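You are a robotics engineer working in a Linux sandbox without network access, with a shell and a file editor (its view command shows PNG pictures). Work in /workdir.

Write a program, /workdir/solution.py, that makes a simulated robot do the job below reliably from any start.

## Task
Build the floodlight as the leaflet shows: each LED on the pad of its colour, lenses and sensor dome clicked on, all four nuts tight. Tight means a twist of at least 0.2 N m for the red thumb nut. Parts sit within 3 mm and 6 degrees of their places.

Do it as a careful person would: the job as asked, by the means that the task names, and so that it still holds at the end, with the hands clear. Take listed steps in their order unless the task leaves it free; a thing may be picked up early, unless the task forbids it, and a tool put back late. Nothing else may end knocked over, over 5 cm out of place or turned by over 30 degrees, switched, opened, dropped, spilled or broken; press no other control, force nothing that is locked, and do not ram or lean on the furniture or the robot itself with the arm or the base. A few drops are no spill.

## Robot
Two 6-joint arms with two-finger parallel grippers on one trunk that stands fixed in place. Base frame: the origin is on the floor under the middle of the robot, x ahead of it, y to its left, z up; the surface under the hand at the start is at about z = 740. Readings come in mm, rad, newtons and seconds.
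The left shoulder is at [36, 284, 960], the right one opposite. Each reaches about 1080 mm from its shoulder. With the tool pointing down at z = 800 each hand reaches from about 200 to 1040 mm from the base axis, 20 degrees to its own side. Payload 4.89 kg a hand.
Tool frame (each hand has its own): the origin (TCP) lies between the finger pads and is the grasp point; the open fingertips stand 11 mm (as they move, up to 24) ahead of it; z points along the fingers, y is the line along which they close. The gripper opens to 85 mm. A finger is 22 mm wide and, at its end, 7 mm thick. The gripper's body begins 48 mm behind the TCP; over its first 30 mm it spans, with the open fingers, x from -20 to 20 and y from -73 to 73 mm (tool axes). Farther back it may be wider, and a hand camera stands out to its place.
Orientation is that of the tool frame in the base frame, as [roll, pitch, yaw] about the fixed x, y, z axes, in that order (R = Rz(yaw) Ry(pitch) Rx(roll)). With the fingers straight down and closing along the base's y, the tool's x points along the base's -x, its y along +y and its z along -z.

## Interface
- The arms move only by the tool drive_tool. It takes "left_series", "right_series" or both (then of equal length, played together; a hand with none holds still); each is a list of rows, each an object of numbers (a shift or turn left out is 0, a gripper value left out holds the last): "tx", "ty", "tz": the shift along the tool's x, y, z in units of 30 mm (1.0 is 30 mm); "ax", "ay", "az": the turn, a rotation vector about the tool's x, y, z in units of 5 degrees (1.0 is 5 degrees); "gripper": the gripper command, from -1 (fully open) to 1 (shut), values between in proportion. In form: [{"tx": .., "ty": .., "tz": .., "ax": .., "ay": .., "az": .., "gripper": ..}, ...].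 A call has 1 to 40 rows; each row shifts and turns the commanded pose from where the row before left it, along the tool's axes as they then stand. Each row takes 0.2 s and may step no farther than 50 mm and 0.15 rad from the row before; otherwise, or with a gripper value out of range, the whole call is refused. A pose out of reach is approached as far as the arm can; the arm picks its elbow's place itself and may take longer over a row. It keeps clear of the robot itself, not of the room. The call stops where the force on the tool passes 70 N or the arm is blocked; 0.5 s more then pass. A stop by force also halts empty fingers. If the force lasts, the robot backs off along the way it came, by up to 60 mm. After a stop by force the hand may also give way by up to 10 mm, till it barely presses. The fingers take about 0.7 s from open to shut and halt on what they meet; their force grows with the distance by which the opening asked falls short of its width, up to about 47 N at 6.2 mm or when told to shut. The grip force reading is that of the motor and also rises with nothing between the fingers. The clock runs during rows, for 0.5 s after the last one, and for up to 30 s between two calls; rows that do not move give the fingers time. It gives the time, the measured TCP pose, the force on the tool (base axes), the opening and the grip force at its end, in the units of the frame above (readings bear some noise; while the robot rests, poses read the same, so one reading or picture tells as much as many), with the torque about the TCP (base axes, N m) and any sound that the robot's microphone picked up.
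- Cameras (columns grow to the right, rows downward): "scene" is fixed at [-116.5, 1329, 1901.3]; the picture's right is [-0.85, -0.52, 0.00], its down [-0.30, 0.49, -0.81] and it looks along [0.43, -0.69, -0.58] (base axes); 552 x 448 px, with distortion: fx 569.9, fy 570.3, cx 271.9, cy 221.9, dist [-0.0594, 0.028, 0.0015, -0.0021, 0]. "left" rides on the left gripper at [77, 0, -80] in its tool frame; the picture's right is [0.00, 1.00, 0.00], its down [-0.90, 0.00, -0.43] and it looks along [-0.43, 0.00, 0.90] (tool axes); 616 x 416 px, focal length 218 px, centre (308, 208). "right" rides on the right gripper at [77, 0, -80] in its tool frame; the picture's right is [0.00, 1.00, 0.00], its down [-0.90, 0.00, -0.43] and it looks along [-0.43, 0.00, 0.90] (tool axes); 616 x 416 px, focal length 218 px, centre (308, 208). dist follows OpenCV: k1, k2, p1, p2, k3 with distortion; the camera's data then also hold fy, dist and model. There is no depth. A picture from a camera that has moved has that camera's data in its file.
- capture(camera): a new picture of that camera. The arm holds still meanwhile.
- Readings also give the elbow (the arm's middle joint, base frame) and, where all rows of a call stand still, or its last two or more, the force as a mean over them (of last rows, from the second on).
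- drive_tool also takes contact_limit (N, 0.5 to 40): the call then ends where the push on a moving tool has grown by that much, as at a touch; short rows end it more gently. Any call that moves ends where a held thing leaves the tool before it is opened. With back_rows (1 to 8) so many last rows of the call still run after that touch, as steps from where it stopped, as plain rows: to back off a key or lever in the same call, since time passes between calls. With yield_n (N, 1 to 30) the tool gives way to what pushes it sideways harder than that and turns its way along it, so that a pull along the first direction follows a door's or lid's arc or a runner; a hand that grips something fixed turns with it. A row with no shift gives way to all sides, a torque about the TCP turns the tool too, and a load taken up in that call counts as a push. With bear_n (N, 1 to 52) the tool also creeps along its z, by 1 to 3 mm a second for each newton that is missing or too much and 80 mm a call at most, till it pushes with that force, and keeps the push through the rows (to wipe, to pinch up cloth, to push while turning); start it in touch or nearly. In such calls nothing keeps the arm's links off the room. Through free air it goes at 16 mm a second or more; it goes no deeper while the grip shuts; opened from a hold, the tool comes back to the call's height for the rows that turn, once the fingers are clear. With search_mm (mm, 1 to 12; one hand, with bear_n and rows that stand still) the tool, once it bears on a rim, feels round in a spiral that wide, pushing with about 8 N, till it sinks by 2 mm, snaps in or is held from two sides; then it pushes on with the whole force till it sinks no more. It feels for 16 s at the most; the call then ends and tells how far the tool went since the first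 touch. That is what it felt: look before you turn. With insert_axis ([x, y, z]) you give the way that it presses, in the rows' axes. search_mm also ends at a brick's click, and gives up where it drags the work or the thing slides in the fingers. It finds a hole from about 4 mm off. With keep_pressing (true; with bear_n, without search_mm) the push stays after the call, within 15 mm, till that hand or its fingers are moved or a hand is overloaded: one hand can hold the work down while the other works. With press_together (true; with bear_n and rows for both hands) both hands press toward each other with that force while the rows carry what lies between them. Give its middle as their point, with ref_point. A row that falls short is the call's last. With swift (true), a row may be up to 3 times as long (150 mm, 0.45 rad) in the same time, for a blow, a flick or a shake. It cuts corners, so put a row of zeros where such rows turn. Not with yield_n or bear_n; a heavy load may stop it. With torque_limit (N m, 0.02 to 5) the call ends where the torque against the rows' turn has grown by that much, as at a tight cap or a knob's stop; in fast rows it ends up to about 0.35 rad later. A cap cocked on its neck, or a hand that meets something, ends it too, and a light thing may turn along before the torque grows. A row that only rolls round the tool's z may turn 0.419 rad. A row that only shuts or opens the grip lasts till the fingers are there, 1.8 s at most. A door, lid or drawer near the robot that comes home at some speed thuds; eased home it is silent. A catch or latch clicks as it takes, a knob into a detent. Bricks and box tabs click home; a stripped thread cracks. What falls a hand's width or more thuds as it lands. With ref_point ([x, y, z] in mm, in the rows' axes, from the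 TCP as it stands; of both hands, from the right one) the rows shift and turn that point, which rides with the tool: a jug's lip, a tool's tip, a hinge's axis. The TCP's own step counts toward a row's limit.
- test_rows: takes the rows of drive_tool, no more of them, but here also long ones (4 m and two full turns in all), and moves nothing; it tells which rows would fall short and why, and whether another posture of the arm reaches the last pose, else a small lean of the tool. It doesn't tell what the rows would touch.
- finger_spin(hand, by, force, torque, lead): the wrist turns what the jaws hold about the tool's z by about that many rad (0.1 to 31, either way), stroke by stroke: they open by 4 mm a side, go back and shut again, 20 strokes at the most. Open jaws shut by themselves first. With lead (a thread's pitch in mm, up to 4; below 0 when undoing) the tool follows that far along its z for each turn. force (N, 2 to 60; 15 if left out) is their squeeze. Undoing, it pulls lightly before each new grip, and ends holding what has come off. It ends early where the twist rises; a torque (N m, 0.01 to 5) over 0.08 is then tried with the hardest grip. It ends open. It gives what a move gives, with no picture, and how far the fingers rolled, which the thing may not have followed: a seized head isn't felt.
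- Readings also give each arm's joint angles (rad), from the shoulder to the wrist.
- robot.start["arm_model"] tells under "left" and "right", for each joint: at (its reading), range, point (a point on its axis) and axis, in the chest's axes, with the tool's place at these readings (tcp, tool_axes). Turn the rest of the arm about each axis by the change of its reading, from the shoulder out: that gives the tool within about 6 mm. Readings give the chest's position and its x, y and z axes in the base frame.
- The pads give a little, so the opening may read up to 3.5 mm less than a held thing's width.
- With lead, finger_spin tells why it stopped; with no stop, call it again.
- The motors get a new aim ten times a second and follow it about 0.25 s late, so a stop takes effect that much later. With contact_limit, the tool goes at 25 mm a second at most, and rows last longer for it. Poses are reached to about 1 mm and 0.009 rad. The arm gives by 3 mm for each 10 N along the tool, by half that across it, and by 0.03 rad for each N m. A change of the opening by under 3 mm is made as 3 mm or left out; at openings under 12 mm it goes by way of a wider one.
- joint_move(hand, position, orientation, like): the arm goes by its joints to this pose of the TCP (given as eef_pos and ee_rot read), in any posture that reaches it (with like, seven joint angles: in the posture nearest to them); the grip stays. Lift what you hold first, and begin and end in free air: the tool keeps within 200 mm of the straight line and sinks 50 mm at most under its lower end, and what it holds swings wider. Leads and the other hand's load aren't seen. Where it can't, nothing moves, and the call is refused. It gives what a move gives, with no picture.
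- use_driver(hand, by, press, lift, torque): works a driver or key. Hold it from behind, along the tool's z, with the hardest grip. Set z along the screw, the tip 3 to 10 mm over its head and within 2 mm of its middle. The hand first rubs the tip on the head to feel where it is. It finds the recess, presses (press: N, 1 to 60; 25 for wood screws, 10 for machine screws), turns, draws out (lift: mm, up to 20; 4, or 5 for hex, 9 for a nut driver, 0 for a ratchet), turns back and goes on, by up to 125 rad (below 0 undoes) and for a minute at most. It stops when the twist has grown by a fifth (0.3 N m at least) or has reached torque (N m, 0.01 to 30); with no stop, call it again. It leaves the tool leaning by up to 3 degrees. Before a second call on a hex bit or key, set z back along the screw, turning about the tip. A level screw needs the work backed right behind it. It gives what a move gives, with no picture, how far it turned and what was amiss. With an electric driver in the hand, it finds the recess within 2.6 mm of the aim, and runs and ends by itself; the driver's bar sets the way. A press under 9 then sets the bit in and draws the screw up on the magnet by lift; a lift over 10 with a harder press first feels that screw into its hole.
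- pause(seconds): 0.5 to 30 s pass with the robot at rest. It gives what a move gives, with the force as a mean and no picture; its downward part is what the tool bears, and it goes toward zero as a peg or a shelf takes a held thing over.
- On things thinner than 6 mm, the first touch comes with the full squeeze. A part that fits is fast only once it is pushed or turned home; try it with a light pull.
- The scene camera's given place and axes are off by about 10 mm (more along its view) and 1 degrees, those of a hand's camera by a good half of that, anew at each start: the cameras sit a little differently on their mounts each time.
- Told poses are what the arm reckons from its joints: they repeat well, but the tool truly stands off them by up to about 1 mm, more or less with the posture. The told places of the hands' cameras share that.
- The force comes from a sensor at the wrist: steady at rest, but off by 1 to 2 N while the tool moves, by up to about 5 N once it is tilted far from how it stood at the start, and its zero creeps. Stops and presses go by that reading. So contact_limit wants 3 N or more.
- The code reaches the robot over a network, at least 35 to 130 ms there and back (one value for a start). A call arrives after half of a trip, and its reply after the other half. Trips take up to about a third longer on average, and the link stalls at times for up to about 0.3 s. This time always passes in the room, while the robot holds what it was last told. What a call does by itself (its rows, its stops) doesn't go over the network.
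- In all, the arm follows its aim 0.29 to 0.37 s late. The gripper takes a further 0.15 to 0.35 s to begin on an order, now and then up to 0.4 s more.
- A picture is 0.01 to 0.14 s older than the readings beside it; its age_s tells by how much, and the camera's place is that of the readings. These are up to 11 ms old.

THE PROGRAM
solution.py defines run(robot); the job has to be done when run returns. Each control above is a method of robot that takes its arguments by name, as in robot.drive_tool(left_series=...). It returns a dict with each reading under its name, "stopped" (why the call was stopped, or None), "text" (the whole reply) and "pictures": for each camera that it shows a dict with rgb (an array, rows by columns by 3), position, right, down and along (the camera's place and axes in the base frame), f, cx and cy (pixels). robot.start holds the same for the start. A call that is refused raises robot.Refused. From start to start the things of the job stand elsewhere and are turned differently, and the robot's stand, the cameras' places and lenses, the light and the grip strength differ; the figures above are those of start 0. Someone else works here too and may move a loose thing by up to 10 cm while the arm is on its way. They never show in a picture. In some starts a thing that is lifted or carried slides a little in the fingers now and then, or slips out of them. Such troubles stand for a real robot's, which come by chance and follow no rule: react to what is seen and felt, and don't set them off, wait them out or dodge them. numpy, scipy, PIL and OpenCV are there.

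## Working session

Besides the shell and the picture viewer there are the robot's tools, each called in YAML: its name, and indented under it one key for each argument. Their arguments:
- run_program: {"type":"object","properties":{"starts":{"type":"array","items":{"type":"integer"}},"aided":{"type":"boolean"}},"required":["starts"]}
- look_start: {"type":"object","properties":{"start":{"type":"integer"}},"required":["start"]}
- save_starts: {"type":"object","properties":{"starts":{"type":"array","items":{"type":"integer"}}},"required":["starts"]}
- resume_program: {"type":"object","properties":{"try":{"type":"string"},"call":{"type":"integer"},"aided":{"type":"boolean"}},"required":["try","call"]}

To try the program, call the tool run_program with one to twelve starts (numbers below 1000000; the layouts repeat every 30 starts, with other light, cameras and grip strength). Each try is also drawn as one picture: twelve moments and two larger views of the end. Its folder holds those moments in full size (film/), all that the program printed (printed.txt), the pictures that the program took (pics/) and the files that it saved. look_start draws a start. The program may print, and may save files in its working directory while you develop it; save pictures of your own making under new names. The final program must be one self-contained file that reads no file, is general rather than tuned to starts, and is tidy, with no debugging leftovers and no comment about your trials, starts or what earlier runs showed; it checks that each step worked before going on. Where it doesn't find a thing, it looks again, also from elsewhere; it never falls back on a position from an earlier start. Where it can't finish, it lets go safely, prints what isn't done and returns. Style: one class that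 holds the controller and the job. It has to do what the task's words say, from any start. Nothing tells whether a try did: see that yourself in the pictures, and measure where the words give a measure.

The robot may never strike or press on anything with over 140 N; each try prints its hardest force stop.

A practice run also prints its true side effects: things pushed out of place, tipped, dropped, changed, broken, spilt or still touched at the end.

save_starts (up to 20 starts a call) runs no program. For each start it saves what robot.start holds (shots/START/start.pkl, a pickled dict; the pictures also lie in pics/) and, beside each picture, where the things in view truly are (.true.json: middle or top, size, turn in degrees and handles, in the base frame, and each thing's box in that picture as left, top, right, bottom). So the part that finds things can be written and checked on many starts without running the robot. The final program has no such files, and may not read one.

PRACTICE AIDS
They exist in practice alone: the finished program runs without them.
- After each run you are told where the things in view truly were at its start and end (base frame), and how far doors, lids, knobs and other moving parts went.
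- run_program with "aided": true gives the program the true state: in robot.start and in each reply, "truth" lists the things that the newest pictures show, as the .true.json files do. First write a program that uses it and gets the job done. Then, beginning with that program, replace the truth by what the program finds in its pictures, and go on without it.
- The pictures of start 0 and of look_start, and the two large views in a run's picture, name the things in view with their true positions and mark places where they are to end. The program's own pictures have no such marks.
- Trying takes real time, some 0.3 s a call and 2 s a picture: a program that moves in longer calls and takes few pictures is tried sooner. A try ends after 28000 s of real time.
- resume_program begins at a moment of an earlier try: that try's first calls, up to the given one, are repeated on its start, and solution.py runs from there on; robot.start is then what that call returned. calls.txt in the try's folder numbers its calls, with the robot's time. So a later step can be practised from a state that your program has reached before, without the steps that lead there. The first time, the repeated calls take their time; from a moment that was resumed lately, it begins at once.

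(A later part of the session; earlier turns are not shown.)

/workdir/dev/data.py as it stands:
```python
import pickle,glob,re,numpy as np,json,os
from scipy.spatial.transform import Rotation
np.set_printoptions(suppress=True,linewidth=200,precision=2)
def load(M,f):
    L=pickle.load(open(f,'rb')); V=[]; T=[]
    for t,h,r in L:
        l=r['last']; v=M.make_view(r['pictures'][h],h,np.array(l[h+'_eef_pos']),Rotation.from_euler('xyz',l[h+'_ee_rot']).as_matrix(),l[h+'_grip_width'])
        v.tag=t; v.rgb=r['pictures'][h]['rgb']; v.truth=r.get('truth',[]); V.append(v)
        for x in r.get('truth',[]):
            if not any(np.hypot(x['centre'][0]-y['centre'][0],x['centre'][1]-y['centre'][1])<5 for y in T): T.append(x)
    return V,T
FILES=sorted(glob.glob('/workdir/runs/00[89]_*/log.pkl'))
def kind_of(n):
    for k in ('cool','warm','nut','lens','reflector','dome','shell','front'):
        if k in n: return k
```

```bash
cd /workdir/dev && cat p4.py p5.py
```

```text
# ---------------------------------------------------------------- reach and clearance

ARM_SPAN, WRIST_TURN, CROSSING = 811.0, 2.7, 175.0
LEANS = (0.0, 0.15, -0.15, 0.3, -0.3, 0.45, -0.45, 0.6, -0.6, 0.8, -0.8)
HOVER = 20.0


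def posture(hand, poses):
    """How the arm stands at tool poses: its heading, by how much it overreaches, and its wrist's joints."""
    side = SIDE[hand]
    shoulder = np.array([60.0, 420.0 * side, 960.0])
    axes = tool_axes(poses[..., 3], poses[..., 4])
    last = poses[..., :3] - 242 * axes[..., 2]
    dx, dy, _ = np.moveaxis(last - shoulder, -1, 0)
    heading = np.arctan2(dy, dx) + side * np.arcsin(134 / np.maximum(np.hypot(dx, dy), 135))
    ahead, across = about_z(heading)[..., 0], about_z(heading)[..., 1]
    first = last - 100 * unit(np.cross(axes[..., 2], across))
    span = np.hypot(((first - shoulder) * ahead).sum(-1), first[..., 2] - shoulder[2])
    return Record(axes=axes, heading=heading, ahead=ahead, excess=span - ARM_SPAN,
                  joints=np.stack([last, first, first + side * 127 * across], -2))


def unwound(hand, poses):
    """The poses with their yaws taken within half a turn of the arm's heading."""
    poses = np.array(poses, float)
    heading = posture(hand, poses).heading
    poses[..., 3] = heading + wrap(poses[..., 3] - heading)
    return poses


def raised(poses, height):
    return poses + np.array([0, 0, height, 0, 0])


def extent(name):
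    return KINDS[name].half * (np.sqrt(2) if KINDS[name].square else 1.0)


def discs(hand, poses, opening, load=None):
    """Level discs (x, y, z, radius) that bound the hand, the wrist and the load from below."""
    tip, half = tip_length(opening), opening / 2
    balls = [(82, 0, -100, 22), (-42, 0, -102, 20), (0, 0, -140, 40), (0, 0, -185, 50)]
    for s in (-1, 1):
        balls += [(x, s * (half + 3.5), tip - 4, 4) for x in (-7.5, 0, 7.5)]
        balls += [(0, s * (half + 7), tip - 14, 8), (0, s * (half + 7), tip - 28, 10),
                  (0, s * (half + 11), tip - 52, 16), (0, s * 56, -56, 22)]
    balls = np.array(balls, float)
    arm = posture(hand, poses)
    middles = np.concatenate([poses[..., None, :3] + balls[:, :3] @ np.swapaxes(arm.axes, -1, -2), arm.joints], -2)
    radii = np.r_[balls[:, 3], 62, 62, 62]
    middles[..., 2] -= radii
    if load:
        bottom = poses[..., :3] + about_z(poses[..., 3]) @ load.offset
        middles = np.concatenate([middles, bottom[..., None, :]], -2)
        radii = np.r_[radii, extent(load.kind)]
    return np.concatenate([middles, np.broadcast_to(radii[:, None], middles.shape[:-1] + (1,))], -1)


def outline_discs(part):
    """Small discs along the outline of a part."""
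    half = KINDS[part.kind].half
    points = ring(half, 0)
    if KINDS[part.kind].square:
        points *= half / np.abs(points).max(1, keepdims=True)
    return np.c_[placed(points, part), np.full(len(points), 2.0)]


def prisms(thing, pieces):
    """Upright prisms (x, y, yaw, half length, half width, corner radius, top) round a thing's pieces."""
    rows = []
    for piece in pieces:
        low, high = piece.min(0), piece.max(0)
        halves = (high - low)[:2] / 2
        radius = halves[0] if len(piece) > 8 else 0.0
        rows.append([*placed((low + high) / 2, thing)[:2], thing.yaw, *(halves - radius), radius,
                     thing.place[2] + high[2]])
    return rows


def leaflet_prisms(room):
    """The leaflet as a flight of stairs."""
    stairs = [box((x, LEAFLET_DEPTH), room.leaflet.ys, (0, (x + 10) * LEAFLET_SLOPE))
              for x in np.arange(0, LEAFLET_DEPTH, 10)]
    return prisms(Record(place=np.array([room.leaflet.x, 0, room.table]), yaw=0.0), stairs)


def block(xs, ys, top):
    return prisms(Record(place=np.zeros(3), yaw=0.0), [box(xs, ys, (0, top))])


def gaps(rounds, obstacles):
    """For each disc and prism: the gap seen from above, and how far the prism's top is over the disc."""
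    x, y, yaw, length, width, radius, top = np.array(obstacles).T
    dx, dy = rounds[..., 0, None] - x, rounds[..., 1, None] - y
    u = np.abs(dx * np.cos(yaw) + dy * np.sin(yaw)) - length
    v = np.abs(dy * np.cos(yaw) - dx * np.sin(yaw)) - width
    aside = np.hypot(np.maximum(u, 0), np.maximum(v, 0)) + np.minimum(np.maximum(u, v), 0)
    return aside - radius - rounds[..., 3, None], top - rounds[..., 2, None]


def clearance(rounds, obstacles):
    """The least gap between discs and the prisms that reach up to them."""
    aside, over = gaps(rounds, obstacles)
    return np.where(over > 0, aside, 1e3).min((-1, -2))


def within_reach(hand, poses, opening, load, wall):
    """The poses, drawn in where the arm would overreach or come nearer to the wall than at their ends."""
    poses = np.array(poses, float)
    for _ in range(2):
        arm = posture(hand, poses)
        poses[:, :3] -= 1.03 * np.maximum(arm.excess, 0)[:, None] * arm.ahead
        rounds = discs(hand, poses, opening, load)
        edge = (rounds[..., 1] - rounds[..., 3]).min(-1)
        poses[:, 1] += np.maximum(min(wall + 5, edge[0], edge[-1]) - edge, 0)
    return poses


def spaced(corners, step):
    """Poses along straight lines between corners, near enough to each other for one row each."""
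    poses = [corners[0]]
    for start, goal in zip(corners, corners[1:]):
        rows = max(np.linalg.norm((goal - start)[:3]) / step, np.linalg.norm((goal - start)[3:]) / 0.13, 1)
        poses += list(np.linspace(start, goal, int(np.ceil(rows)) + 1)[1:])
    return np.array(poses)


def route(hand, start, goal, opening, load, hurdles, wall):
    """Poses that lead straight up, over the hurdles (as low as is safe with a load) and straight down."""
    ends = np.array([start, goal])
    if load:
        ends[:, 2] = ends[:, 2].min()
    line = within_reach(hand, spaced(ends, 35), opening, load, wall)
    aside, over = gaps(discs(hand, line, opening, load), hurdles)
    line[:, 2] = maximum_filter1d(line[:, 2] + np.where(aside < 14, over + 10, 0).max((-1, -2)).clip(0), 3)
    up, down = raised(start, max(line[0, 2] - start[2], 0)), raised(goal, max(line[-1, 2] - goal[2], 0))
    path = spaced([start, up, up, *line[1:-1], down, down, goal], 38)
    return spaced([start, *within_reach(hand, path, opening, load, wall)[1:]], 42)[1:]


def tool_poses(hand, load, places, yaws):
    """Poses of the tool that bring a held part to these places and yaws."""
    places, yaws = np.broadcast_arrays(places, np.asarray(yaws)[..., None] - load.yaw)
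    tcps = places - about_z(yaws[..., 0]) @ load.offset
    return unwound(hand, np.concatenate([tcps, yaws[..., :1], np.full_like(yaws[..., :1], load.lean)], -1))


def merits(hand, poses, lift, opening, obstacles, table):
    """How good the poses are to come down to from a height; minus infinity where they won't do."""
    arm, rounds = posture(hand, poses), discs(hand, poses, opening)
    gap = clearance(rounds, obstacles)
    excess = np.maximum(arm.excess, posture(hand, raised(poses, lift)).excess)
    twist = np.abs(poses[..., 3] - arm.heading)
    sound = ((gap > 1.5) & (excess < 0) & (twist < WRIST_TURN) & (SIDE[hand] * poses[..., 1] > -CROSSING)
             & (rounds[..., :4, 2].min(-1) > table + 10))
    merit = np.minimum(gap, 12) - 12 * np.abs(poses[..., 4]) - 0.8 * twist - 0.15 * (excess + 25).clip(0)
    return np.where(sound, merit, -np.inf)


def flat_sided(name):
    return KINDS[name].square and name != "front"


def hold(part, pose, wall):
    """How a part lies in a hand that has closed on it at this pose; a round part takes the hand's yaw."""
    yaw = part.yaw - pose[3] if KINDS[part.kind].square else 0.0
    squared = -wrap(yaw, QUARTER) if flat_sided(part.kind) else 0.0
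    offset = about_z(squared - pose[3]) @ (part.place - pose[:3])
    offset[1] = -wall
    return Record(kind=part.kind, offset=offset, yaw=yaw + squared, lean=pose[4])


def grasp_pose(hand, part, yaw, lean, wall):
    """Where the tool is to close on a part; 'wall' is how far off its middle, along the closing line."""
    kind = KINDS[part.kind]
    tips = max(kind.tips, 1.5 + 11 * abs(np.sin(lean)))
    axes = tool_axes(yaw, lean)
    tcp = part.place + UP * (tips + 4) + wall * axes[:, 1] - (tip_length(kind.width) - 4) * axes[:, 2]
    return unwound(hand, [*tcp, yaw, lean])


def grasps(hand, part, leans, obstacles, table):
    """The ways in which a hand can take a part, the best first."""
    kind = KINDS[part.kind]
    yaws = part.yaw + QUARTER * np.arange(4) if flat_sided(part.kind) else np.radians(np.arange(0, 360, 10))
    ways = [(yaw, lean, wall) for yaw in yaws for lean in leans
            for wall in ((-82.5, 82.5) if part.kind == "shell" else (0.0,))]
    poses = np.array([grasp_pose(hand, part, *way) for way in ways])
    lift = kind.height - kind.tips + HOVER
    found = []
    for slack, cost in ((14, 0), (7, 5)):
        merit = merits(hand, poses, lift, kind.width + slack, obstacles, table) - cost
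        found += [Record(hand=hand, part=part, pose=pose, wall=way[2], lift=lift, opening=kind.width + slack, merit=m)
                  for pose, way, m in zip(poses, ways, merit) if np.isfinite(m)]
    return sorted(found, key=lambda grasp: -grasp.merit)


# ---------------------------------------------------------------- the controller and the job

TABLE_ABOUT = 740.0
SURVEY = [(480, 330, 0.0), (480, 110, 0.0), (600, -10, 0.0), (720, 110, 0.0), (800, 250, 0.15), (720, 330, 0.0)]
SURVEY_SHIFTS = [(0, 0), (45, 40), (-50, -40), (-45, 45), (40, -45)]
ROUND_THE_BASE = [(0, 0, 150, 0.0, 0.0), (0, 0, 150, 1.75, 0.0), (-20, 40, 240, 0.87, 0.0),
                  (-20, -40, 240, -0.87, 0.0), (0, 0, 150, -1.75, 0.0), (-70, 0, 150, 0.0, 0.6)]
OVER_STUDS, LOOK_HEIGHT = STUD_TOP + 8, 145.0
SLIDE_PIXELS = 1.3
NUT_TORQUE = 0.3
TRIES = 6


class Builder:
    """Drives the arms and builds the floodlight. A step that goes wrong raises RuntimeError."""

    def __init__(self, robot):
        self.robot, self.reading = robot, robot.start
        self.aim = {hand: self.frame(hand) for hand in SIDE}
        self.mount = {hand: np.zeros(6) for hand in SIDE}
        self.table = TABLE_ABOUT
        self.room = self.base = self.load = self.busy = None
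        self.steps, self.loose = [], []
        self.clicks = self.surveys = 0

    # ------------------------------------------------------------ readings

    def frame(self, hand):
        return Record(place=np.array(self.reading[hand + "_eef_pos"], float),
                      axes=Rotation.from_euler("xyz", self.reading[hand + "_ee_rot"]).as_matrix())

    def pose(self, hand):
        frame = self.frame(hand)
        yaw = np.arctan2(-frame.axes[0, 1], frame.axes[1, 1])
        return unwound(hand, [*frame.place, yaw, np.arcsin(frame.axes[:, 2] @ about_z(yaw)[:, 0])])

    def opening(self, hand):
        return self.reading[hand + "_grip_width"]

    def push(self, hand):
        return self.reading[hand + "_force"][2]

    def note(self, reply):
        self.reading = reply
        self.clicks += "snap" in str(reply.get("heard"))

    def look(self, hand):
        frame = self.frame(hand)
        picture = self.robot.capture(camera=hand)["pictures"][hand]
        return register(make_view(picture, hand, frame.place, frame.axes, self.opening(hand)), self.mount[hand])

    # ------------------------------------------------------------ motion

    def drive(self, hand, rows, **options):
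        self.note(self.robot.drive_tool(**{hand + "_series": rows}, **options))

    def track(self, hand, aim, stopped):
        """Reckons the commanded pose, from which the next rows start, out of the aim and the reading."""
        frame = self.frame(hand)
        shift, swing = frame.place - aim.place, Rotation.from_matrix(aim.axes.T @ frame.axes).as_rotvec()
        self.aim[hand] = Record(place=frame.place if stopped or np.abs(shift).max() > 3 else aim.place + 0.6 * shift,
                                axes=frame.axes if np.abs(swing).max() > 0.02 else aim.axes @ turn(0.15 * swing))

    def follow(self, hand, poses, **options):
        """Drives the tool through poses, a row for each. Tells whether it got to the end."""
        aim, rows = self.aim[hand], []
        for pose in poses:
            goal = Record(place=pose[:3], axes=tool_axes(*pose[3:]))
            shift = (goal.place - aim.place) @ aim.axes / 30
            swing = Rotation.from_matrix(aim.axes.T @ goal.axes).as_rotvec(degrees=True) / 5
            rows.append(dict(zip(("tx", "ty", "tz", "ax", "ay", "az"), map(float, [*shift, *swing]))))
            aim = goal
        for first in range(0, len(rows), 40):
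            self.drive(hand, rows[first:first + 40], **options)
            if self.reading["stopped"]:
                break
        self.track(hand, aim, self.reading["stopped"])
        self.check_load(hand)
        return not self.reading["stopped"] and np.linalg.norm(self.frame(hand).place - aim.place) < 6

    def check_load(self, hand):
        if self.load and self.opening(hand) < max(KINDS[self.load.kind].width - 4.5, 1.2):
            name, self.load = self.load.kind, None
            raise RuntimeError(f"the {name} part has left the fingers")

    def grip(self, hand, opening):
        self.drive(hand, [{"gripper": float(np.clip(1 - 2 * opening / 85, -1, 1))}])

    def hurdles(self):
        """What a travelling hand stays over: any loose part wherever it may lie, the base and the leaflet."""
        tallest = max([KINDS[slot.kind].height for slot in self.open_slots()], default=0.0)
        things = block((0, 2000), (-2000, 2000), self.table + tallest)
        if self.base:
            things += prisms(self.base, [square(PLATE_HALF + 3, 0, STUD_TOP + 14)])
        return things + (leaflet_prisms(self.room) if self.room else [])

    def travel(self, hand, goal, opening=None):
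        """Takes a hand through free air to a pose, once the other hand is out of the way."""
        if self.busy not in (None, hand):
            self.park(self.busy)
        self.busy = hand
        if opening is not None and abs(opening - self.opening(hand)) > 1.5:
            self.grip(hand, opening)
        path = route(hand, self.pose(hand), unwound(hand, goal), self.opening(hand), self.load, self.hurdles(),
                     self.room.ys[0] if self.room else -np.inf)
        if not self.follow(hand, path):
            raise RuntimeError(f"the {hand} arm did not get to its goal: {self.reading['stopped']}")

    def rise(self, hand):
        """Lifts a hand straight up until it is over all that stands near."""
        pose = self.pose(hand)
        aside, over = gaps(discs(hand, pose, 85, self.load), self.hurdles())
        height = np.where(aside < 14, over + 10, 0).max()
        if height > 1:
            self.travel(hand, raised(pose, height))

    def park(self, hand):
        self.travel(hand, [430, 360 * SIDE[hand], self.table + 310, 0, 0])
        self.busy = None

    def lower(self, hand, pose, step=5.0):
        """Goes to a pose slowly, stopping at a touch. Tells whether it got there."""
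        return self.follow(hand, spaced([self.pose(hand), pose], step)[1:], contact_limit=4)

    def settle(self, hand, pose):
        """Gets to a pose exactly; the hop upward takes the servos out of their dead band."""
        for _ in range(4):
            miss = self.pose(hand) - pose
            if np.linalg.norm(miss[:2]) < 0.4 and abs(miss[2]) < 1.5 and np.abs(miss[3:]).max() < 0.006:
                return
            self.follow(hand, [raised(pose, 3), pose])

    def ease(self, hand, idle):
        """Takes the push off the tool without leaving what it rests on."""
        for _ in range(3):
            push = self.push(hand) - idle
            if push > 4:
                self.drive(hand, [{"tz": float(-0.3 * (push - 2) / 30)}])
        self.track(hand, self.aim[hand], True)

    def feel(self, hand, pose, height):
        """Comes down on a pose from a height. Gives how far over it the tool met something, and the idle force."""
        if not self.lower(hand, raised(pose, height)):
            return self.pose(hand)[2] - pose[2], self.push(hand) - 8
        self.settle(hand, raised(pose, height))
        idle = self.push(hand)
        self.lower(hand, raised(pose, -4), 1.5)
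        return self.pose(hand)[2] - pose[2], idle

    def press(self, hand, forces):
        """Pushes down harder and harder till something clicks or the tool sinks on without a click."""
        clicks, start = self.clicks, self.pose(hand)[2]
        for force in forces:
            self.drive(hand, [{}] * 4, bear_n=force)
            if self.clicks > clicks or self.pose(hand)[2] < start - 3:
                return

    # ------------------------------------------------------------ getting to know the table

    def open_slots(self):
        return [slot for step in self.steps for slot in step if not slot.done]

    def scan(self, hand):
        """Views of a hand's half of the table, from other places each time."""
        dx, dy = SURVEY_SHIFTS[self.surveys % len(SURVEY_SHIFTS)]
        views = []
        for x, y, lean in SURVEY:
            self.travel(hand, [x + dx, (y + dy) * SIDE[hand], self.table + 270, 0, lean], 85)
            views.append(self.look(hand))
        return views

    def calibrate_hand(self, hand):
        """Scans with a hand and finds the error of its camera's mount on the base. Gives the views."""
        views = self.scan(hand)
        guesses = [find_pads(register(view, np.zeros(6), 12), np.array([750, 0, self.table]), 300) for view in views]
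        guess = max(filter(None, guesses), key=lambda found: found.score, default=None)
        if guess is None:
            raise RuntimeError("the base is not in sight")
        middle = np.array([min(guess.place[0] + 10, 770), guess.place[1], self.table, 0, 0])
        for offset in ROUND_THE_BASE:
            self.travel(hand, middle + offset)
            views.append(self.look(hand))
        base = calibrate(views, guess, self.table)
        if base is None:
            raise RuntimeError("the views of the base do not agree")
        if self.base is None:
            self.base = base
            self.measure_table(hand)
            base = calibrate(views, base, self.table) or base
        self.base, self.mount[hand] = base, base.mount
        return [register(view, base.mount) for view in views]

    def measure_table(self, hand):
        """Takes the table's height from a touch on the base's plate, between its two near pads."""
        spot = placed(np.array([-PAD_PITCH - 30, 0, PLATE_TOP + tip_length(0)]), self.base)
        pose = unwound(hand, [*spot, self.base.yaw - SIDE[hand] * QUARTER, 0])
        self.travel(hand, raised(pose, 25), 0)
        height, _ = self.feel(hand, pose, 8)
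        self.rise(hand)
        if abs(height) < 3:
            self.table += height

    def get_bearings(self):
        for hand in SIDE:
            self.park(hand)
        views = []
        for hand in SIDE:
            views += self.attempt(self.calibrate_hand, hand)
        self.steps = leaflet_steps(self.base.pads)
        self.room = find_room(views, self.table)
        while self.room is None:
            self.surveys += 1
            if self.surveys > TRIES:
                raise RuntimeError("the table and the leaflet cannot be made out")
            self.room = find_room(views + self.scan("right") + self.scan("left"), self.table)
        self.list_parts(views)

    def on_base(self, part):
        return part.place[2] > self.table + PLATE_TOP / 2

    def list_parts(self, views):
        strays = [part for part in self.loose if self.on_base(part)]
        wanted = {name: sum(slot.kind == name for slot in self.open_slots())
                  - sum(part.kind == name for part in strays) for name in KINDS}
        self.loose = strays + find_parts(views, self.room, self.base, wanted)

    def survey(self):
        """Looks the table over again if a part is unaccounted for."""
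        if len(self.loose) < len(self.open_slots()):
            self.surveys += 1
            self.list_parts(sum((self.scan(hand) for hand in sorted(SIDE, key=lambda h: h != self.busy)), []))

    def obstacles(self, but=None):
        """All that a hand may meet when it comes down, save one part."""
        fitted = [self.seat(slot) for step in self.steps for slot in step if slot.done]
        things = prisms(self.base, base_bodies()) + leaflet_prisms(self.room)
        things += block((0, 2000), (-2000, self.room.ys[0]), 3000)
        return things + [row for part in self.loose + fitted if part is not but for row in prisms(part, bodies(part))]

    def seat(self, slot, base=None):
        """A slot's part as it is to sit."""
        base = base or self.base
        return Record(kind=slot.kind, place=placed(np.r_[slot.middle, SEATS[slot.kind].seat], base), yaw=base.yaw)

    def entry(self, hand, seat, load):
        """The best pose from which a hand can set its load on a seat, or None."""
        poses = tool_poses(hand, load, seat.place, seat.yaw + QUARTER * np.arange(4))
        merit = merits(hand, poses, OVER_STUDS - SEATS[seat.kind].seat, KINDS[seat.kind].width + 10,
                       leaflet_prisms(self.room), self.table)
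        return poses[merit.argmax()] if np.isfinite(merit.max()) else None

    def takers(self, seat):
        """The hands that reach a seat."""
        kind = KINDS[seat.kind]
        load = Record(kind=seat.kind, offset=-UP * (kind.tips + tip_length(kind.width)), yaw=0.0, lean=0.0)
        return [hand for hand in SIDE if self.entry(hand, seat, load) is not None]

    def look_over(self, hand, pose, name, opening=None):
        """A view of a seat from over the pose in which the hand sets a part on it."""
        aside = np.r_[about_z(pose[3]) @ [15, 0, LOOK_HEIGHT - SEATS[name].seat], 0, 0]
        self.travel(hand, pose + aside, opening)
        return self.look(hand)

    def sight(self, view, slot):
        """Finds the base anew by its top layer, and a slot's seat by what lies under it."""
        step = next(step for step in self.steps if any(other is slot for other in step))
        layer = sum((moved(fitted_edges(s.kind) if s.done else s.under, s.middle) for s in step), [])
        base = fit([view], layer, self.base, 8, 0.0 if slot.kind == "dome" else 0.06)
        if base.score < SOUND_MATCH:
            raise RuntimeError("the base is not where it was")
        self.base.place[:2], self.base.yaw = base.place[:2], base.yaw
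        seat = self.seat(slot)
        under = fit([view], slot.under, Record(place=np.r_[seat.place[:2], self.table], yaw=seat.yaw), 1.5)
        if under.score > SOUND_MATCH and np.linalg.norm((under.place - seat.place)[:2]) < 2.5:
            seat.place[:2] = under.place[:2]
        return seat
```

```bash
cd /workdir/dev && cat p6.py devwrap.py build.py logs.py
```

```text
    # ------------------------------------------------------------ taking and moving parts

    def grasps_of(self, parts, leans):
        """The ways of either hand to take one of these parts, the best first."""
        found = [grasp for part in parts for hand in SIDE
                 for grasp in grasps(hand, part, leans, self.obstacles(part), self.table)]
        return sorted(found, key=lambda g: np.linalg.norm(g.part.place - self.base.place) / 150 - g.merit)

    def forget(self, part):
        self.loose = [other for other in self.loose if other is not part]

    def pick(self, grasp):
        """Looks at a part closely and takes it. Gives False if it lies too far off for this grasp."""
        hand, part, kind = grasp.hand, grasp.part, KINDS[grasp.part.kind]
        self.travel(hand, raised(grasp.pose, grasp.lift), grasp.opening)
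        seen = fit([self.look(hand)], kind.edges, part, 14, 0.15 if kind.square else 0.0)
        if seen.score < SOUND_MATCH:
            self.forget(part)
            raise RuntimeError(f"the {part.kind} part is not where it was")
        shifted, turned = np.linalg.norm(seen.place - part.place), seen.yaw - part.yaw
        part.place, part.yaw = seen.place, seen.yaw
        if shifted + abs(turned) * kind.half > 5:
            self.rise(hand)
            return False
        self.forget(part)
        pose = grasp_pose(hand, part, grasp.pose[3] + turned * flat_sided(part.kind), grasp.pose[4], grasp.wall)
        self.settle(hand, raised(pose, grasp.lift))
        if not self.lower(hand, pose):
            raise RuntimeError(f"the fingers met something beside the {part.kind} part")
        self.grip(hand, kind.width - (3 if part.kind == "reflector" else 10))
        if not max(kind.width - 4.5, 1.2) < self.opening(hand) < kind.width + 2:
            self.grip(hand, grasp.opening)
            raise RuntimeError(f"the fingers did not close on the {part.kind} part")
        self.load = hold(part, self.pose(hand), grasp.wall)
        self.load.part, self.load.view = part, self.look(hand)
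        return True

    def held(self, hand):
        """The load as it now stands."""
        pose, load = self.pose(hand), self.load
        return Record(kind=load.kind, place=pose[:3] + about_z(pose[3]) @ load.offset, yaw=pose[3] + load.yaw)

    def let_go(self, hand):
        """Opens the fingers a little. Gives the part as it then stands."""
        part, self.load = self.held(hand), None
        self.grip(hand, KINDS[part.kind].width + 8)
        return part

    def free_pose(self, hand, takers, keep_out):
        """A pose that sets the load on a free spot of the table where one of these hands can take it."""
        kind, radius = KINDS[self.load.kind], extent(self.load.kind)
        obstacles = self.obstacles() + keep_out
        spots = box(np.arange(max(380, self.room.xs[0] + radius + 30), 900, 15), np.arange(-405, 420, 15), [self.table])
        room = clearance(np.c_[spots, np.full(len(spots), radius)][:, None], obstacles)
        upright = np.c_[spots + UP * 100, np.zeros((len(spots), 2))]
        handy = np.any([(posture(taker, upright).excess < -25) & (SIDE[taker] * spots[:, 1] > radius - CROSSING)
                        for taker in takers], axis=0)
        cost = np.linalg.norm(spots - self.pose(hand)[:3], axis=1) - 12 * np.minimum(room, 35)
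        for index in np.argsort(cost):
            if handy[index] and room[index] > 5:
                poses = tool_poses(hand, self.load, spots[index], np.radians(np.arange(0, 360, 15)))
                merit = merits(hand, poses, 40, kind.width + 10, obstacles, self.table)
                if np.isfinite(merit.max()):
                    return poses[merit.argmax()]
        raise RuntimeError(f"there is no room to put the {self.load.kind} part down")

    def put_down(self, hand, takers, keep_out=()):
        pose = self.free_pose(hand, takers, list(keep_out))
        self.travel(hand, raised(pose, 20))
        self.lower(hand, raised(pose, 6))
        idle = self.push(hand)
        self.lower(hand, raised(pose, -3), 1.5)
        self.ease(hand, idle)
        part = self.let_go(hand)
        part.place[2] = self.table
        self.loose.append(part)
        self.rise(hand)

    def shift_aside(self, parts, takers, keep_out=()):
        """Moves one of these parts to a free spot or, if all are hemmed in, a neighbour that is in the way."""
        ways = self.grasps_of(parts, LEANS)
        if not ways:
            x, y, _ = parts[0].place
            neighbours = sorted((other for other in self.loose if other is not parts[0]),
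                                key=lambda other: np.linalg.norm(other.place - parts[0].place) - extent(other.kind))
            ways = next(filter(None, (self.grasps_of([other], LEANS) for other in neighbours[:3])), None)
            takers, keep_out = SIDE, [*keep_out, *block((x - 90, x + 90), (y - 90, y + 90), self.table + 1)]
        if not ways:
            raise RuntimeError(f"no hand can take the {parts[0].kind} part")
        if self.pick(ways[0]):
            self.put_down(ways[0].hand, takers, keep_out)

    def fetch(self, slot):
        """Gets a part for a slot into a hand that can set it there, held upright. Gives that hand."""
        seat = self.seat(slot)
        for _ in range(2 * TRIES):
            parts = [part for part in self.loose if part.kind == slot.kind]
            parts = [part for part in parts if self.on_base(part)] or parts
            if not parts:
                raise RuntimeError(f"no {slot.kind} part is in sight")
            takers = self.takers(seat)
            grasp = next((g for g in self.grasps_of(parts, [0.0]) if (g.hand in takers or g.wall)
                          and self.entry(g.hand, seat, hold(g.part, g.pose, g.wall)) is not None), None)
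            if grasp is None:
                self.shift_aside(parts, takers)
                continue
            if slot.kind == "front" and not self.on_base(grasp.part):
                over = np.r_[seat.place + UP * 30, seat.yaw, 0]
                self.sight(self.look_over(grasp.hand, over, slot.kind, 10), slot)
            if self.pick(grasp):
                return grasp.hand
        raise RuntimeError(f"no {slot.kind} part could be taken")

    def pull_base(self):
        """Draws the base toward the robot by its lip until a hand reaches each stud."""
        for _ in range(4 * TRIES):
            self.survey()
            slots, (x, y, _) = self.open_slots(), self.base.place
            nuts = [slot for slot in slots if slot.kind == "nut"]
            way = next((way for way in range(0, 150, 2) if all(
                self.takers(self.seat(nut, Record(place=self.base.place - [way, 0, 0], yaw=self.base.yaw)))
                for nut in nuts)), None)
            if not way:
                return
            track = block((x - PLATE_HALF - way - 8, x), (y - PLATE_HALF - 5, y + PLATE_HALF + 5), self.table + 1)
            in_way = [part for part in self.loose if clearance(outline_discs(part), track) < 0]
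            if in_way:
                self.shift_aside(in_way[:1], SIDE, track)
                continue
            hand = "left" if y > 0 else "right"
            hook = placed(np.array([10 - LIP_INSIDE, 0, PLATE_TOP + 1.5 + tip_length(0)]), self.base)
            pose = unwound(hand, [*hook, self.base.yaw - SIDE[hand] * QUARTER, 0])
            self.travel(hand, raised(pose, 25), 0)
            self.settle(hand, raised(pose, 25))
            self.lower(hand, pose)
            self.follow(hand, spaced([pose, pose - [way + 6, 0, 0, 0, 0]], 4)[1:], contact_limit=25)
            self.base.place[0] += self.pose(hand)[0] - pose[0] + 3
            self.follow(hand, [self.pose(hand) + [3, 0, 0, 0, 0]])
            over = np.r_[self.base.place + UP * 60, self.base.yaw, 0]
            self.sight(self.look_over(hand, over, slots[0].kind), slots[0])
        raise RuntimeError("the base stays out of reach")

    # ------------------------------------------------------------ fitting parts

    def set_in(self, hand, slot):
        """Sets the load on its seat and lets go. Gives the seat and the tool's pose there."""
        name, fits = slot.kind, SEATS[slot.kind]
        seat = self.seat(slot)
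        pose = self.entry(hand, seat, self.load)
        if pose is None:
            raise RuntimeError(f"the {hand} hand does not reach the seat of the {name} part")
        view = self.look_over(hand, pose, name)
        if drift(self.load.view, view, self.load.part) > SLIDE_PIXELS * (2.5 if name in LARGE else 1):
            raise RuntimeError(f"the {name} part has slid in the fingers")
        held = self.held(hand)
        if name == "shell":
            seen = fit([view], KINDS[name].edges, held, 7)
            if seen.score > SOUND_MATCH:
                self.load.offset[0] += (seen.place - held.place) @ about_z(self.pose(hand)[3])[:, 0]
        if name != "front":
            for body in bodies(held):
                paint_out(view, placed(body, held))
            seat = self.sight(view, slot)
        yaw = pose[3] + self.load.yaw
        pose = tool_poses(hand, self.load, seat.place, yaw + wrap(seat.yaw - yaw, QUARTER))
        self.travel(hand, raised(pose, OVER_STUDS - fits.seat))
        height, idle = self.feel(hand, pose, fits.entry)
        if height > fits.entry:
            raise RuntimeError(f"something is in the way of the {name} part")
        if height > fits.rest + 1.6:
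            self.drive(hand, [{}] * 3, bear_n=10, search_mm=3)
            self.aim[hand] = self.frame(hand)
        if name in CLICKING:
            self.press(hand, (15, 25, 35))
        self.ease(hand, idle)
        self.check_load(hand)
        if name == "nut":
            self.load = None
            self.screw_down(hand, pose)
        else:
            self.let_go(hand)
        return seat, pose

    def screw_down(self, hand, seated):
        """Spins a nut down its stud until the twist has risen to the torque."""
        for _ in range(TRIES):
            self.note(self.robot.finger_spin(hand=hand, by=31, lead=THREAD_PITCH, torque=NUT_TORQUE))
            self.aim[hand] = self.frame(hand)
            if "torque" in str(self.reading["stopped"]):
                self.clicks += 1
            if self.reading["stopped"] or self.pose(hand)[2] < seated[2] - 2:
                return

    def check(self, hand, seat, pose, clicks):
        """Looks at a part that has been set in, feels its height and presses it home if it has yet to click."""
        kind = KINDS[seat.kind]
        view = self.look_over(hand, np.r_[seat.place[:2], pose[2:]], seat.kind)
        seen = fit([view], seated_edges(seat.kind), seat, 14, 0.1 if kind.square else 0.0)
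        if seen.score < SOUND_MATCH:
            raise RuntimeError(f"the {seat.kind} part is not on its seat")
        seen.kind = seat.kind
        miss = seen.place - seat.place
        top = np.r_[pose[:2] + miss[:2], seat.place[2] + kind.height + tip_length(kind.probe), pose[3:]]
        self.travel(hand, raised(top, 14), kind.probe)
        height, idle = self.feel(hand, top, 4)
        placed_well = np.linalg.norm(miss) < 4 and -2.5 < height < 3.2
        if placed_well and seat.kind in CLICKING and self.clicks == clicks:
            self.press(hand, (20, 30, 40, 47, 52))
            self.ease(hand, idle)
            height = self.pose(hand)[2] - top[2]
        self.rise(hand)
        fast = self.clicks > clicks or seat.kind not in (*CLICKING, "nut")
        if not (placed_well and fast and height < 2):
            seen.place[2] += max(height, 0)
            self.loose.append(seen)
            raise RuntimeError(f"the {seat.kind} part does not sit right")

    def fill(self, slot):
        self.survey()
        hand = self.fetch(slot)
        clicks = self.clicks
        self.check(hand, *self.set_in(hand, slot), clicks)
        slot.done = True

    # ------------------------------------------------------------ the job

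    def make_safe(self):
        """Puts down what is held and lifts the hand clear."""
        if self.load:
            self.put_down(self.busy, [self.busy])
        if self.busy:
            self.rise(self.busy)

    def attempt(self, action, *arguments):
        """Does a step, and does it again if it goes wrong."""
        for _ in range(TRIES):
            try:
                self.make_safe()
                return action(*arguments)
            except RuntimeError as trouble:
                print(f"Trying again: {trouble}.")
        raise RuntimeError("the step failed each time")

    def build(self):
        self.get_bearings()
        self.attempt(self.pull_base)
        for step in self.steps:
            for slot in sorted(step, key=lambda slot: (len(self.takers(self.seat(slot))), -slot.middle[0])):
                self.attempt(self.fill, slot)

    def run(self):
        try:
            self.build()
            print("The floodlight is built.")
        except (RuntimeError, self.robot.Refused) as trouble:
            missing = ", ".join(slot.kind for slot in self.open_slots()) or "all parts"
            print(f"Stopped: {trouble}. Not fitted: {missing}.")
        try:
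            self.make_safe()
            if self.busy:
                self.park(self.busy)
        except (RuntimeError, self.robot.Refused) as trouble:
            print(f"The hands could not be taken clear: {trouble}.")


def run(robot):
    Builder(robot).run()


# ======== development wrapper
import pickle, time, traceback
np.set_printoptions(suppress=True, precision=2, linewidth=200)
LOG, OUT, CUR = [], [], [None]
def say(*a):
    OUT.append(' '.join(str(x) for x in a))
def _r(x):
    return np.round(np.asarray(x, float), 2).tolist()
_fit = fit
def fit(views, edges, guess, span, swing=0.0):
    r = _fit(views, edges, guess, span, swing)
    if len(views) == 1:
        say('   fit', getattr(views[0], 'idx', -1), 'n', len(edges), 'at', _r(r.place), 'd', _r((r.place - guess.place)[:2]), 'dyaw %.2f sc %.2f' % (np.degrees(r.yaw - guess.yaw), r.score))
        LOG.append(('fit', getattr(views[0], 'idx', -1), edges, Record(place=guess.place.copy(), yaw=guess.yaw), span, swing, Record(**{**vars(r), 'place': r.place.copy()}), np.packbits(views[0].clear)))
    return r
_drift = drift
def drift(a, b, part):
    d = _drift(a, b, part); say('   drift', a.idx, b.idx, d); return d
class Spy:
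    def __init__(s, r): s.r = r; s.start = r.start; s.Refused = r.Refused; s.n = 0; s.pic = None
    def __getattr__(s, name):
        def call(**kw):
            s.n += 1; r = getattr(s.r, name)(**kw)
            if name == 'capture': s.pic = r
            else:
                h = kw.get('hand') or ('left' if 'left_series' in kw else 'right'); rows = kw.get(h + '_series', [])
                say(' ', s.n, '%.0fs' % r['time_s'], h[0], name[:6], len(rows), {k: v for k, v in kw.items() if not k.endswith('series') and k != 'hand'} or '', r[h + '_eef_pos'], 'F', r[h + '_force'], 'w', r[h + '_grip_width'], (r['stopped'] or '')[:70], r.get('heard') or '', r.get('fingers rolled') or '')
            return r
        return call
class Dev(Builder):
    def look(s, hand):
        v = Builder.look(s, hand); v.idx = sum(e[0] == 'view' for e in LOG); r = s.robot.pic
        p = dict(r['pictures'][hand]); p['rgb'] = cv2.imencode('.png', p['rgb'])[1]
        LOG.append(('view', v.idx, hand, p, v.tcp, v.tool, v.opening, s.mount[hand], r.get('truth'), s.robot.n, CUR[0]))
        say('   view', v.idx, 'call', s.robot.n); return v
def _trace(name):
    f = getattr(Builder, name)
    def g(s, *a):
        show = [(x.kind, _r(getattr(x, 'middle', getattr(x, 'place', 0)))) if hasattr(x, 'kind') else (x.hand, x.part.kind, _r(x.pose), x.opening, round(x.merit, 1)) if hasattr(x, 'merit') else _r(x) if isinstance(x, np.ndarray) else x if isinstance(x, (str, int, float)) else '.' for x in a]
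        old = CUR[0]; CUR[0] = name; say('>', name, *show)
        try: r = f(s, *a)
        except RuntimeError as e: say('!', name, e); raise
        finally: CUR[0] = old
        if name == 'feel': say('< feel %.2f' % r[0], 'miss', _r((s.pose(a[0]) - a[1])[[0, 1, 3]]))
        if name == 'list_parts': say('< parts', len(s.loose), 'of', len(s.open_slots()), 'table', s.table, 'base', _r(s.base.place), [(p.kind, _r(p.place[:2])) for p in s.loose])
        if name == 'pick' and r: say('< load', _r(s.load.offset), round(s.load.yaw, 3))
        return r
    setattr(Dev, name, g)
for _n in 'fill pick put_down shift_aside set_in check feel list_parts pull_base calibrate_hand screw_down sight'.split(): _trace(_n)
def run(robot):
    t0 = time.time(); b = Dev(Spy(robot))
    try: b.run()
    except Exception: print(traceback.format_exc()[-1500:])
    finally:
        print('calls', b.robot.n, 'sim %.0f s' % b.reading['time_s'], 'real %.0f s' % (time.time() - t0))
        open('trace.txt', 'w').write('\n'.join(OUT) + '\n'); pickle.dump(LOG, open('log.pkl', 'wb'))
import sys,mk
open('/workdir/solution.py','w').write(mk.source()+('' if 'final' in sys.argv else open(mk.D+'/devwrap.py').read()))
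import pickle,glob,cv2,numpy as np,sys,types
import mk
from mont import mont
np.set_printoptions(suppress=True,linewidth=200,precision=2)
M=mk.module(); R=M.Record
def read(run):
    L=pickle.load(open(glob.glob(f'/workdir/runs/{run}*/log.pkl')[0],'rb')); V={}; F=[]
    for e in L:
        if e[0]=='view':
            _,i,h,p,tcp,tool,op,mount,truth,call,cur=e
            V[i]=R(raw=(p,h,tcp,tool,op,mount),truth=truth,call=call,cur=cur,hand=h,tcp=tcp)
        else: F.append(R(idx=e[1],edges=e[2],guess=e[3],span=e[4],swing=e[5],res=e[6],clear=e[7]))
    return V,F
def view(V,i,f=None):
    p,h,tcp,tool,op,mount=V[i].raw; p=dict(p); p['rgb']=cv2.imdecode(p['rgb'],-1)
    v=M.register(M.make_view(p,h,tcp,tool,op),mount); v.rgb=p['rgb']
    if f is not None: v.clear=np.unpackbits(f.clear)[:v.clear.size].reshape(v.clear.shape)
    return v
def draw(v,edges,f,half=32,sc=5,text='',at=None):
    c=M.project(v,M.placed(np.concatenate([b for b,_ in edges]).mean(0),f) if at is None else at); A=np.array([[sc,0,(half-c[0])*sc],[0,sc,(half-c[1])*sc]],float)
    im=cv2.warpAffine(v.rgb[:,:,::-1],A,(int(2*half*sc),)*2,flags=cv2.INTER_CUBIC)
    for t in M.outlines([v],edges,f):
        for p in M.project(v,M.placed(t.points,f))[::2]: cv2.circle(im,tuple((A@[*p,1]).round().astype(int).tolist()),1,(0,255,0),-1)
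    cv2.putText(im,text,(3,15),0,0.5,(0,255,255),1); return im
if __name__=='__main__':
    V,F=read(sys.argv[1]); ims=[]; half=int(sys.argv[2])
    for a in sys.argv[3:]:
        i=int(a.rstrip('c')); fs=[f for f in F if f.idx==i]; f=fs[0] if a.endswith('c') else fs[-1]
        ims.append(draw(view(V,i),f.edges,f.res,half,160/half if half<60 else 240/half,'%d %.2f'%(i,f.res.score)))
    mont(ims,4 if half<60 else 3,'m.png')
```

```bash
cd /workdir/runs && ls | tail -15; ls 020_start65; cat 020_start65/printed.txt | head -20; grep -h "> pick.*reflector" -A14 020_start64/trace.txt | grep " drive" | awk '{print $NF, $(NF-1)}' | head -12; cat ../dev/mk.py; cat ../dev/t_find.py
```

```text
017_start9
018_start13
019_start0
020_start63
020_start64
020_start65
020_start66
020_start68
020_start72
020_start75
020_start77
020_start82
020_start83
020_start85
020_start89
calls.txt
film
film.png
log.pkl
pics
printed.txt
solution.py
trace.txt
Trying again: the left arm did not get to its goal: stopped in row 11 (left hand): the held thing left the tool; the commanded pose is now the measured one.
Trying again: the reflector part is not where it was.
Trying again: no reflector part is in sight.
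Trying again: no reflector part is in sight.
Trying again: no reflector part is in sight.
Trying again: no reflector part is in sight.
Trying again: no reflector part is in sight.
Trying again: no reflector part is in sight.
Stopped: the step failed each time. Not fitted: reflector, lens, lens, lens, lens, shell, front, nut, nut, nut, nut, dome.
calls 499 sim 866 s real 618 s
14.4 w
64.0 w
64.0 w
64.0 w
64.0 w
64.0 w
49.2 w
49.2 w
64.4 w
64.4 w
64.4 w
64.4 w
import sys,types,os
D=os.path.dirname(os.path.abspath(__file__))
def source(n=9): return ''.join(open(f'{D}/p{k}.py').read() for k in range(1,n+1) if os.path.exists(f'{D}/p{k}.py'))
def module(n=9):
    M=types.ModuleType('M'); exec(compile(source(n),'solution.py','exec'),M.__dict__); return M
from data import *
import mk, cv2, time, collections
M=mk.module(); CAL=pickle.load(open('CAL.pkl','rb')); S=collections.defaultdict(list)
for f in FILES:
    V,T=load(M,f); V=[M.register(v,CAL[f,v.hand].mount) for v in V if v.tag in('survey','cal')]; t0=time.time()
    base=CAL[f,'left']; room=M.find_room(V,740)
    P=M.find_parts(V,room,base,{k:K.count+1 for k,K in M.KINDS.items()})
    print(f[-10:-8],base.place[:2],np.array([*room.xs,*room.ys,room.leaflet.x,*room.leaflet.ys]),{k:sum(p.kind==k for p in P) for k,K in M.KINDS.items() if sum(p.kind==k for p in P)!=K.count},'%.1fs'%(time.time()-t0))
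    for p in P:
        t=min(T,key=lambda t:np.hypot(*(np.array(t['centre'][:2])-p.place[:2]))); d=p.place[:2]-t['centre'][:2]
        ok=kind_of(t['name'])==p.kind and np.hypot(*d)<30
        S[p.kind].append([np.hypot(*d) if ok else np.nan,abs(M.wrap(np.degrees(p.yaw)-t['yaw'],90)) if ok and M.KINDS[p.kind].square else np.nan,p.score,p.score])
for k,a in S.items(): a=np.array(a); print(k,len(a),'max err',np.nanmax(a[:,0]),np.nanmax(np.r_[0,a[:,1]]),'scores',np.sort(a[:,2])[:4],np.sort(a[:,3])[:4],np.sort(a[:,2]+a[:,3])[:4])
```

```bash
cd /workdir/runs && grep -h "left the tool" -B1 -A2 020_start*/trace.txt | cut -c1-170 | head -50; grep -h "drift" 020_start*/trace.txt | awk '{print $NF}' | sort -n | uniq -c | tr '\n' ';'
```

```text
> set_in left ('reflector', [-36.0, -36.0])
  276 502s l drive_ 17  [749.3, 25.2, 898.8] F [-0.6, -0.3, -0.2] w 47.4 stopped in row 11 (left hand): the held thing left the tool; the comma thud 
! set_in the left arm did not get to its goal: stopped in row 11 (left hand): the held thing left the tool; the commanded pose is now the measured one
! fill the left arm did not get to its goal: stopped in row 11 (left hand): the held thing left the tool; the commanded pose is now the measured one
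> put_down left .
  277 504s l drive_ 9  [702.3, 105.1, 803.8] F [-1.1, -0.2, -0.1] w 47.4   
--
> feel left [763.84, -49.22, 799.29, -0.0, 0.0] 8.0
  176 314s l drive_ 13 {'contact_limit': 4} [763.4, -48.9, 807.7] F [0.0, -0.6, 0.4] w 26.5 stopped in row 13 (left hand): the held thing left the tool; the comma  
! feel the warm part has left the fingers
! set_in the warm part has left the fingers
--
> set_in left ('cool', [36.0, 36.0])
  89 170s l drive_ 13  [573.7, 181.8, 843.8] F [-0.4, -0.2, -0.3] w 26.4 stopped in row 4 (left hand): the held thing left the tool; the comman  
! set_in the cool part has left the fingers
! fill the cool part has left the fingers
--
> feel left [686.28, 50.17, 799.49, -0.0, 0.0] 8.0
  128 234s l drive_ 13 {'contact_limit': 4} [686.5, 49.9, 847.2] F [-0.3, 0.1, 0.4] w 26.4 stopped in row 5 (left hand): the held thing left the tool; the comman  
! feel the cool part has left the fingers
! set_in the cool part has left the fingers
--
> feel right [761.74, -23.73, 798.32, -0.02, -0.0] 8.0
  142 291s r drive_ 13 {'contact_limit': 4} [761.8, -23.6, 846.3] F [0.7, -0.1, 0.2] w 26.3 stopped in row 5 (right hand): the held thing left the tool; the comma  
! feel the cool part has left the fingers
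! set_in the cool part has left the fingers
--
  454 749s r drive_ 1  [778.2, 1.0, 838.2] F [-1.1, -0.4, 6.5] w 34.4   
  455 750s r drive_ 6  [777.8, 0.4, 875.2] F [-0.4, 0.3, 0.9] w 38.0 stopped in row 3 (right hand): the held thing left the tool; the comma  
! check the right arm did not get to its goal: stopped in row 3 (right hand): the held thing left the tool; the commanded pose is now the measured one
! fill the right arm did not get to its goal: stopped in row 3 (right hand): the held thing left the tool; the commanded pose is now the measured one
> fill ('lens', [-36.0, 36.0])
  456 752s r drive_ 1  [777.8, 0.4, 875.5] F [-0.6, -0.1, 1.1] w 85.2   
--
> set_in left ('warm', [-36.0, 36.0])
  162 306s l drive_ 14  [776.7, 0.1, 914.6] F [-0.3, 0.0, -0.1] w 26.4 stopped in row 14 (left hand): the held thing left the tool; the comma  
! set_in the warm part has left the fingers
! fill the warm part has left the fingers
--
  463 801s r drive_ 4 {'bear_n': 40} [764.9, -2.8, 839.0] F [0.1, -2.3, 40.5] w 37.2   
  464 804s r drive_ 4 {'bear_n': 47} [766.5, -7.1, 836.4] F [0.3, -1.0, 4.0] w 40.0 stopped in row 4 (right hand): the held thing left the tool; the comma  
  465 805s r drive_ 6  [766.4, -8.0, 866.4] F [-0.1, 0.2, 0.3] w 38.0   
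! check the lens part does not sit right
--
> set_in right ('nut', [-68.0, -68.0])
  738 1574s r drive_ 17  [747.4, -110.8, 909.2] F [-0.2, 0.3, 1.5] w 15.6 stopped in row 15 (right hand): the held thing left the tool; the comm thud 
! set_in the nut part has left the fingers
! fill the nut part has left the fingers
--
> set_in left ('cool', [36.0, 36.0])
     75 0.0;      1 0.125;     62 0.25;     12 0.5;      2 0.75;      1 1.0;      1 1.125;      2 1.25;      2 2.0;      1 3.25;      2 4.25;      1 5.0;
```

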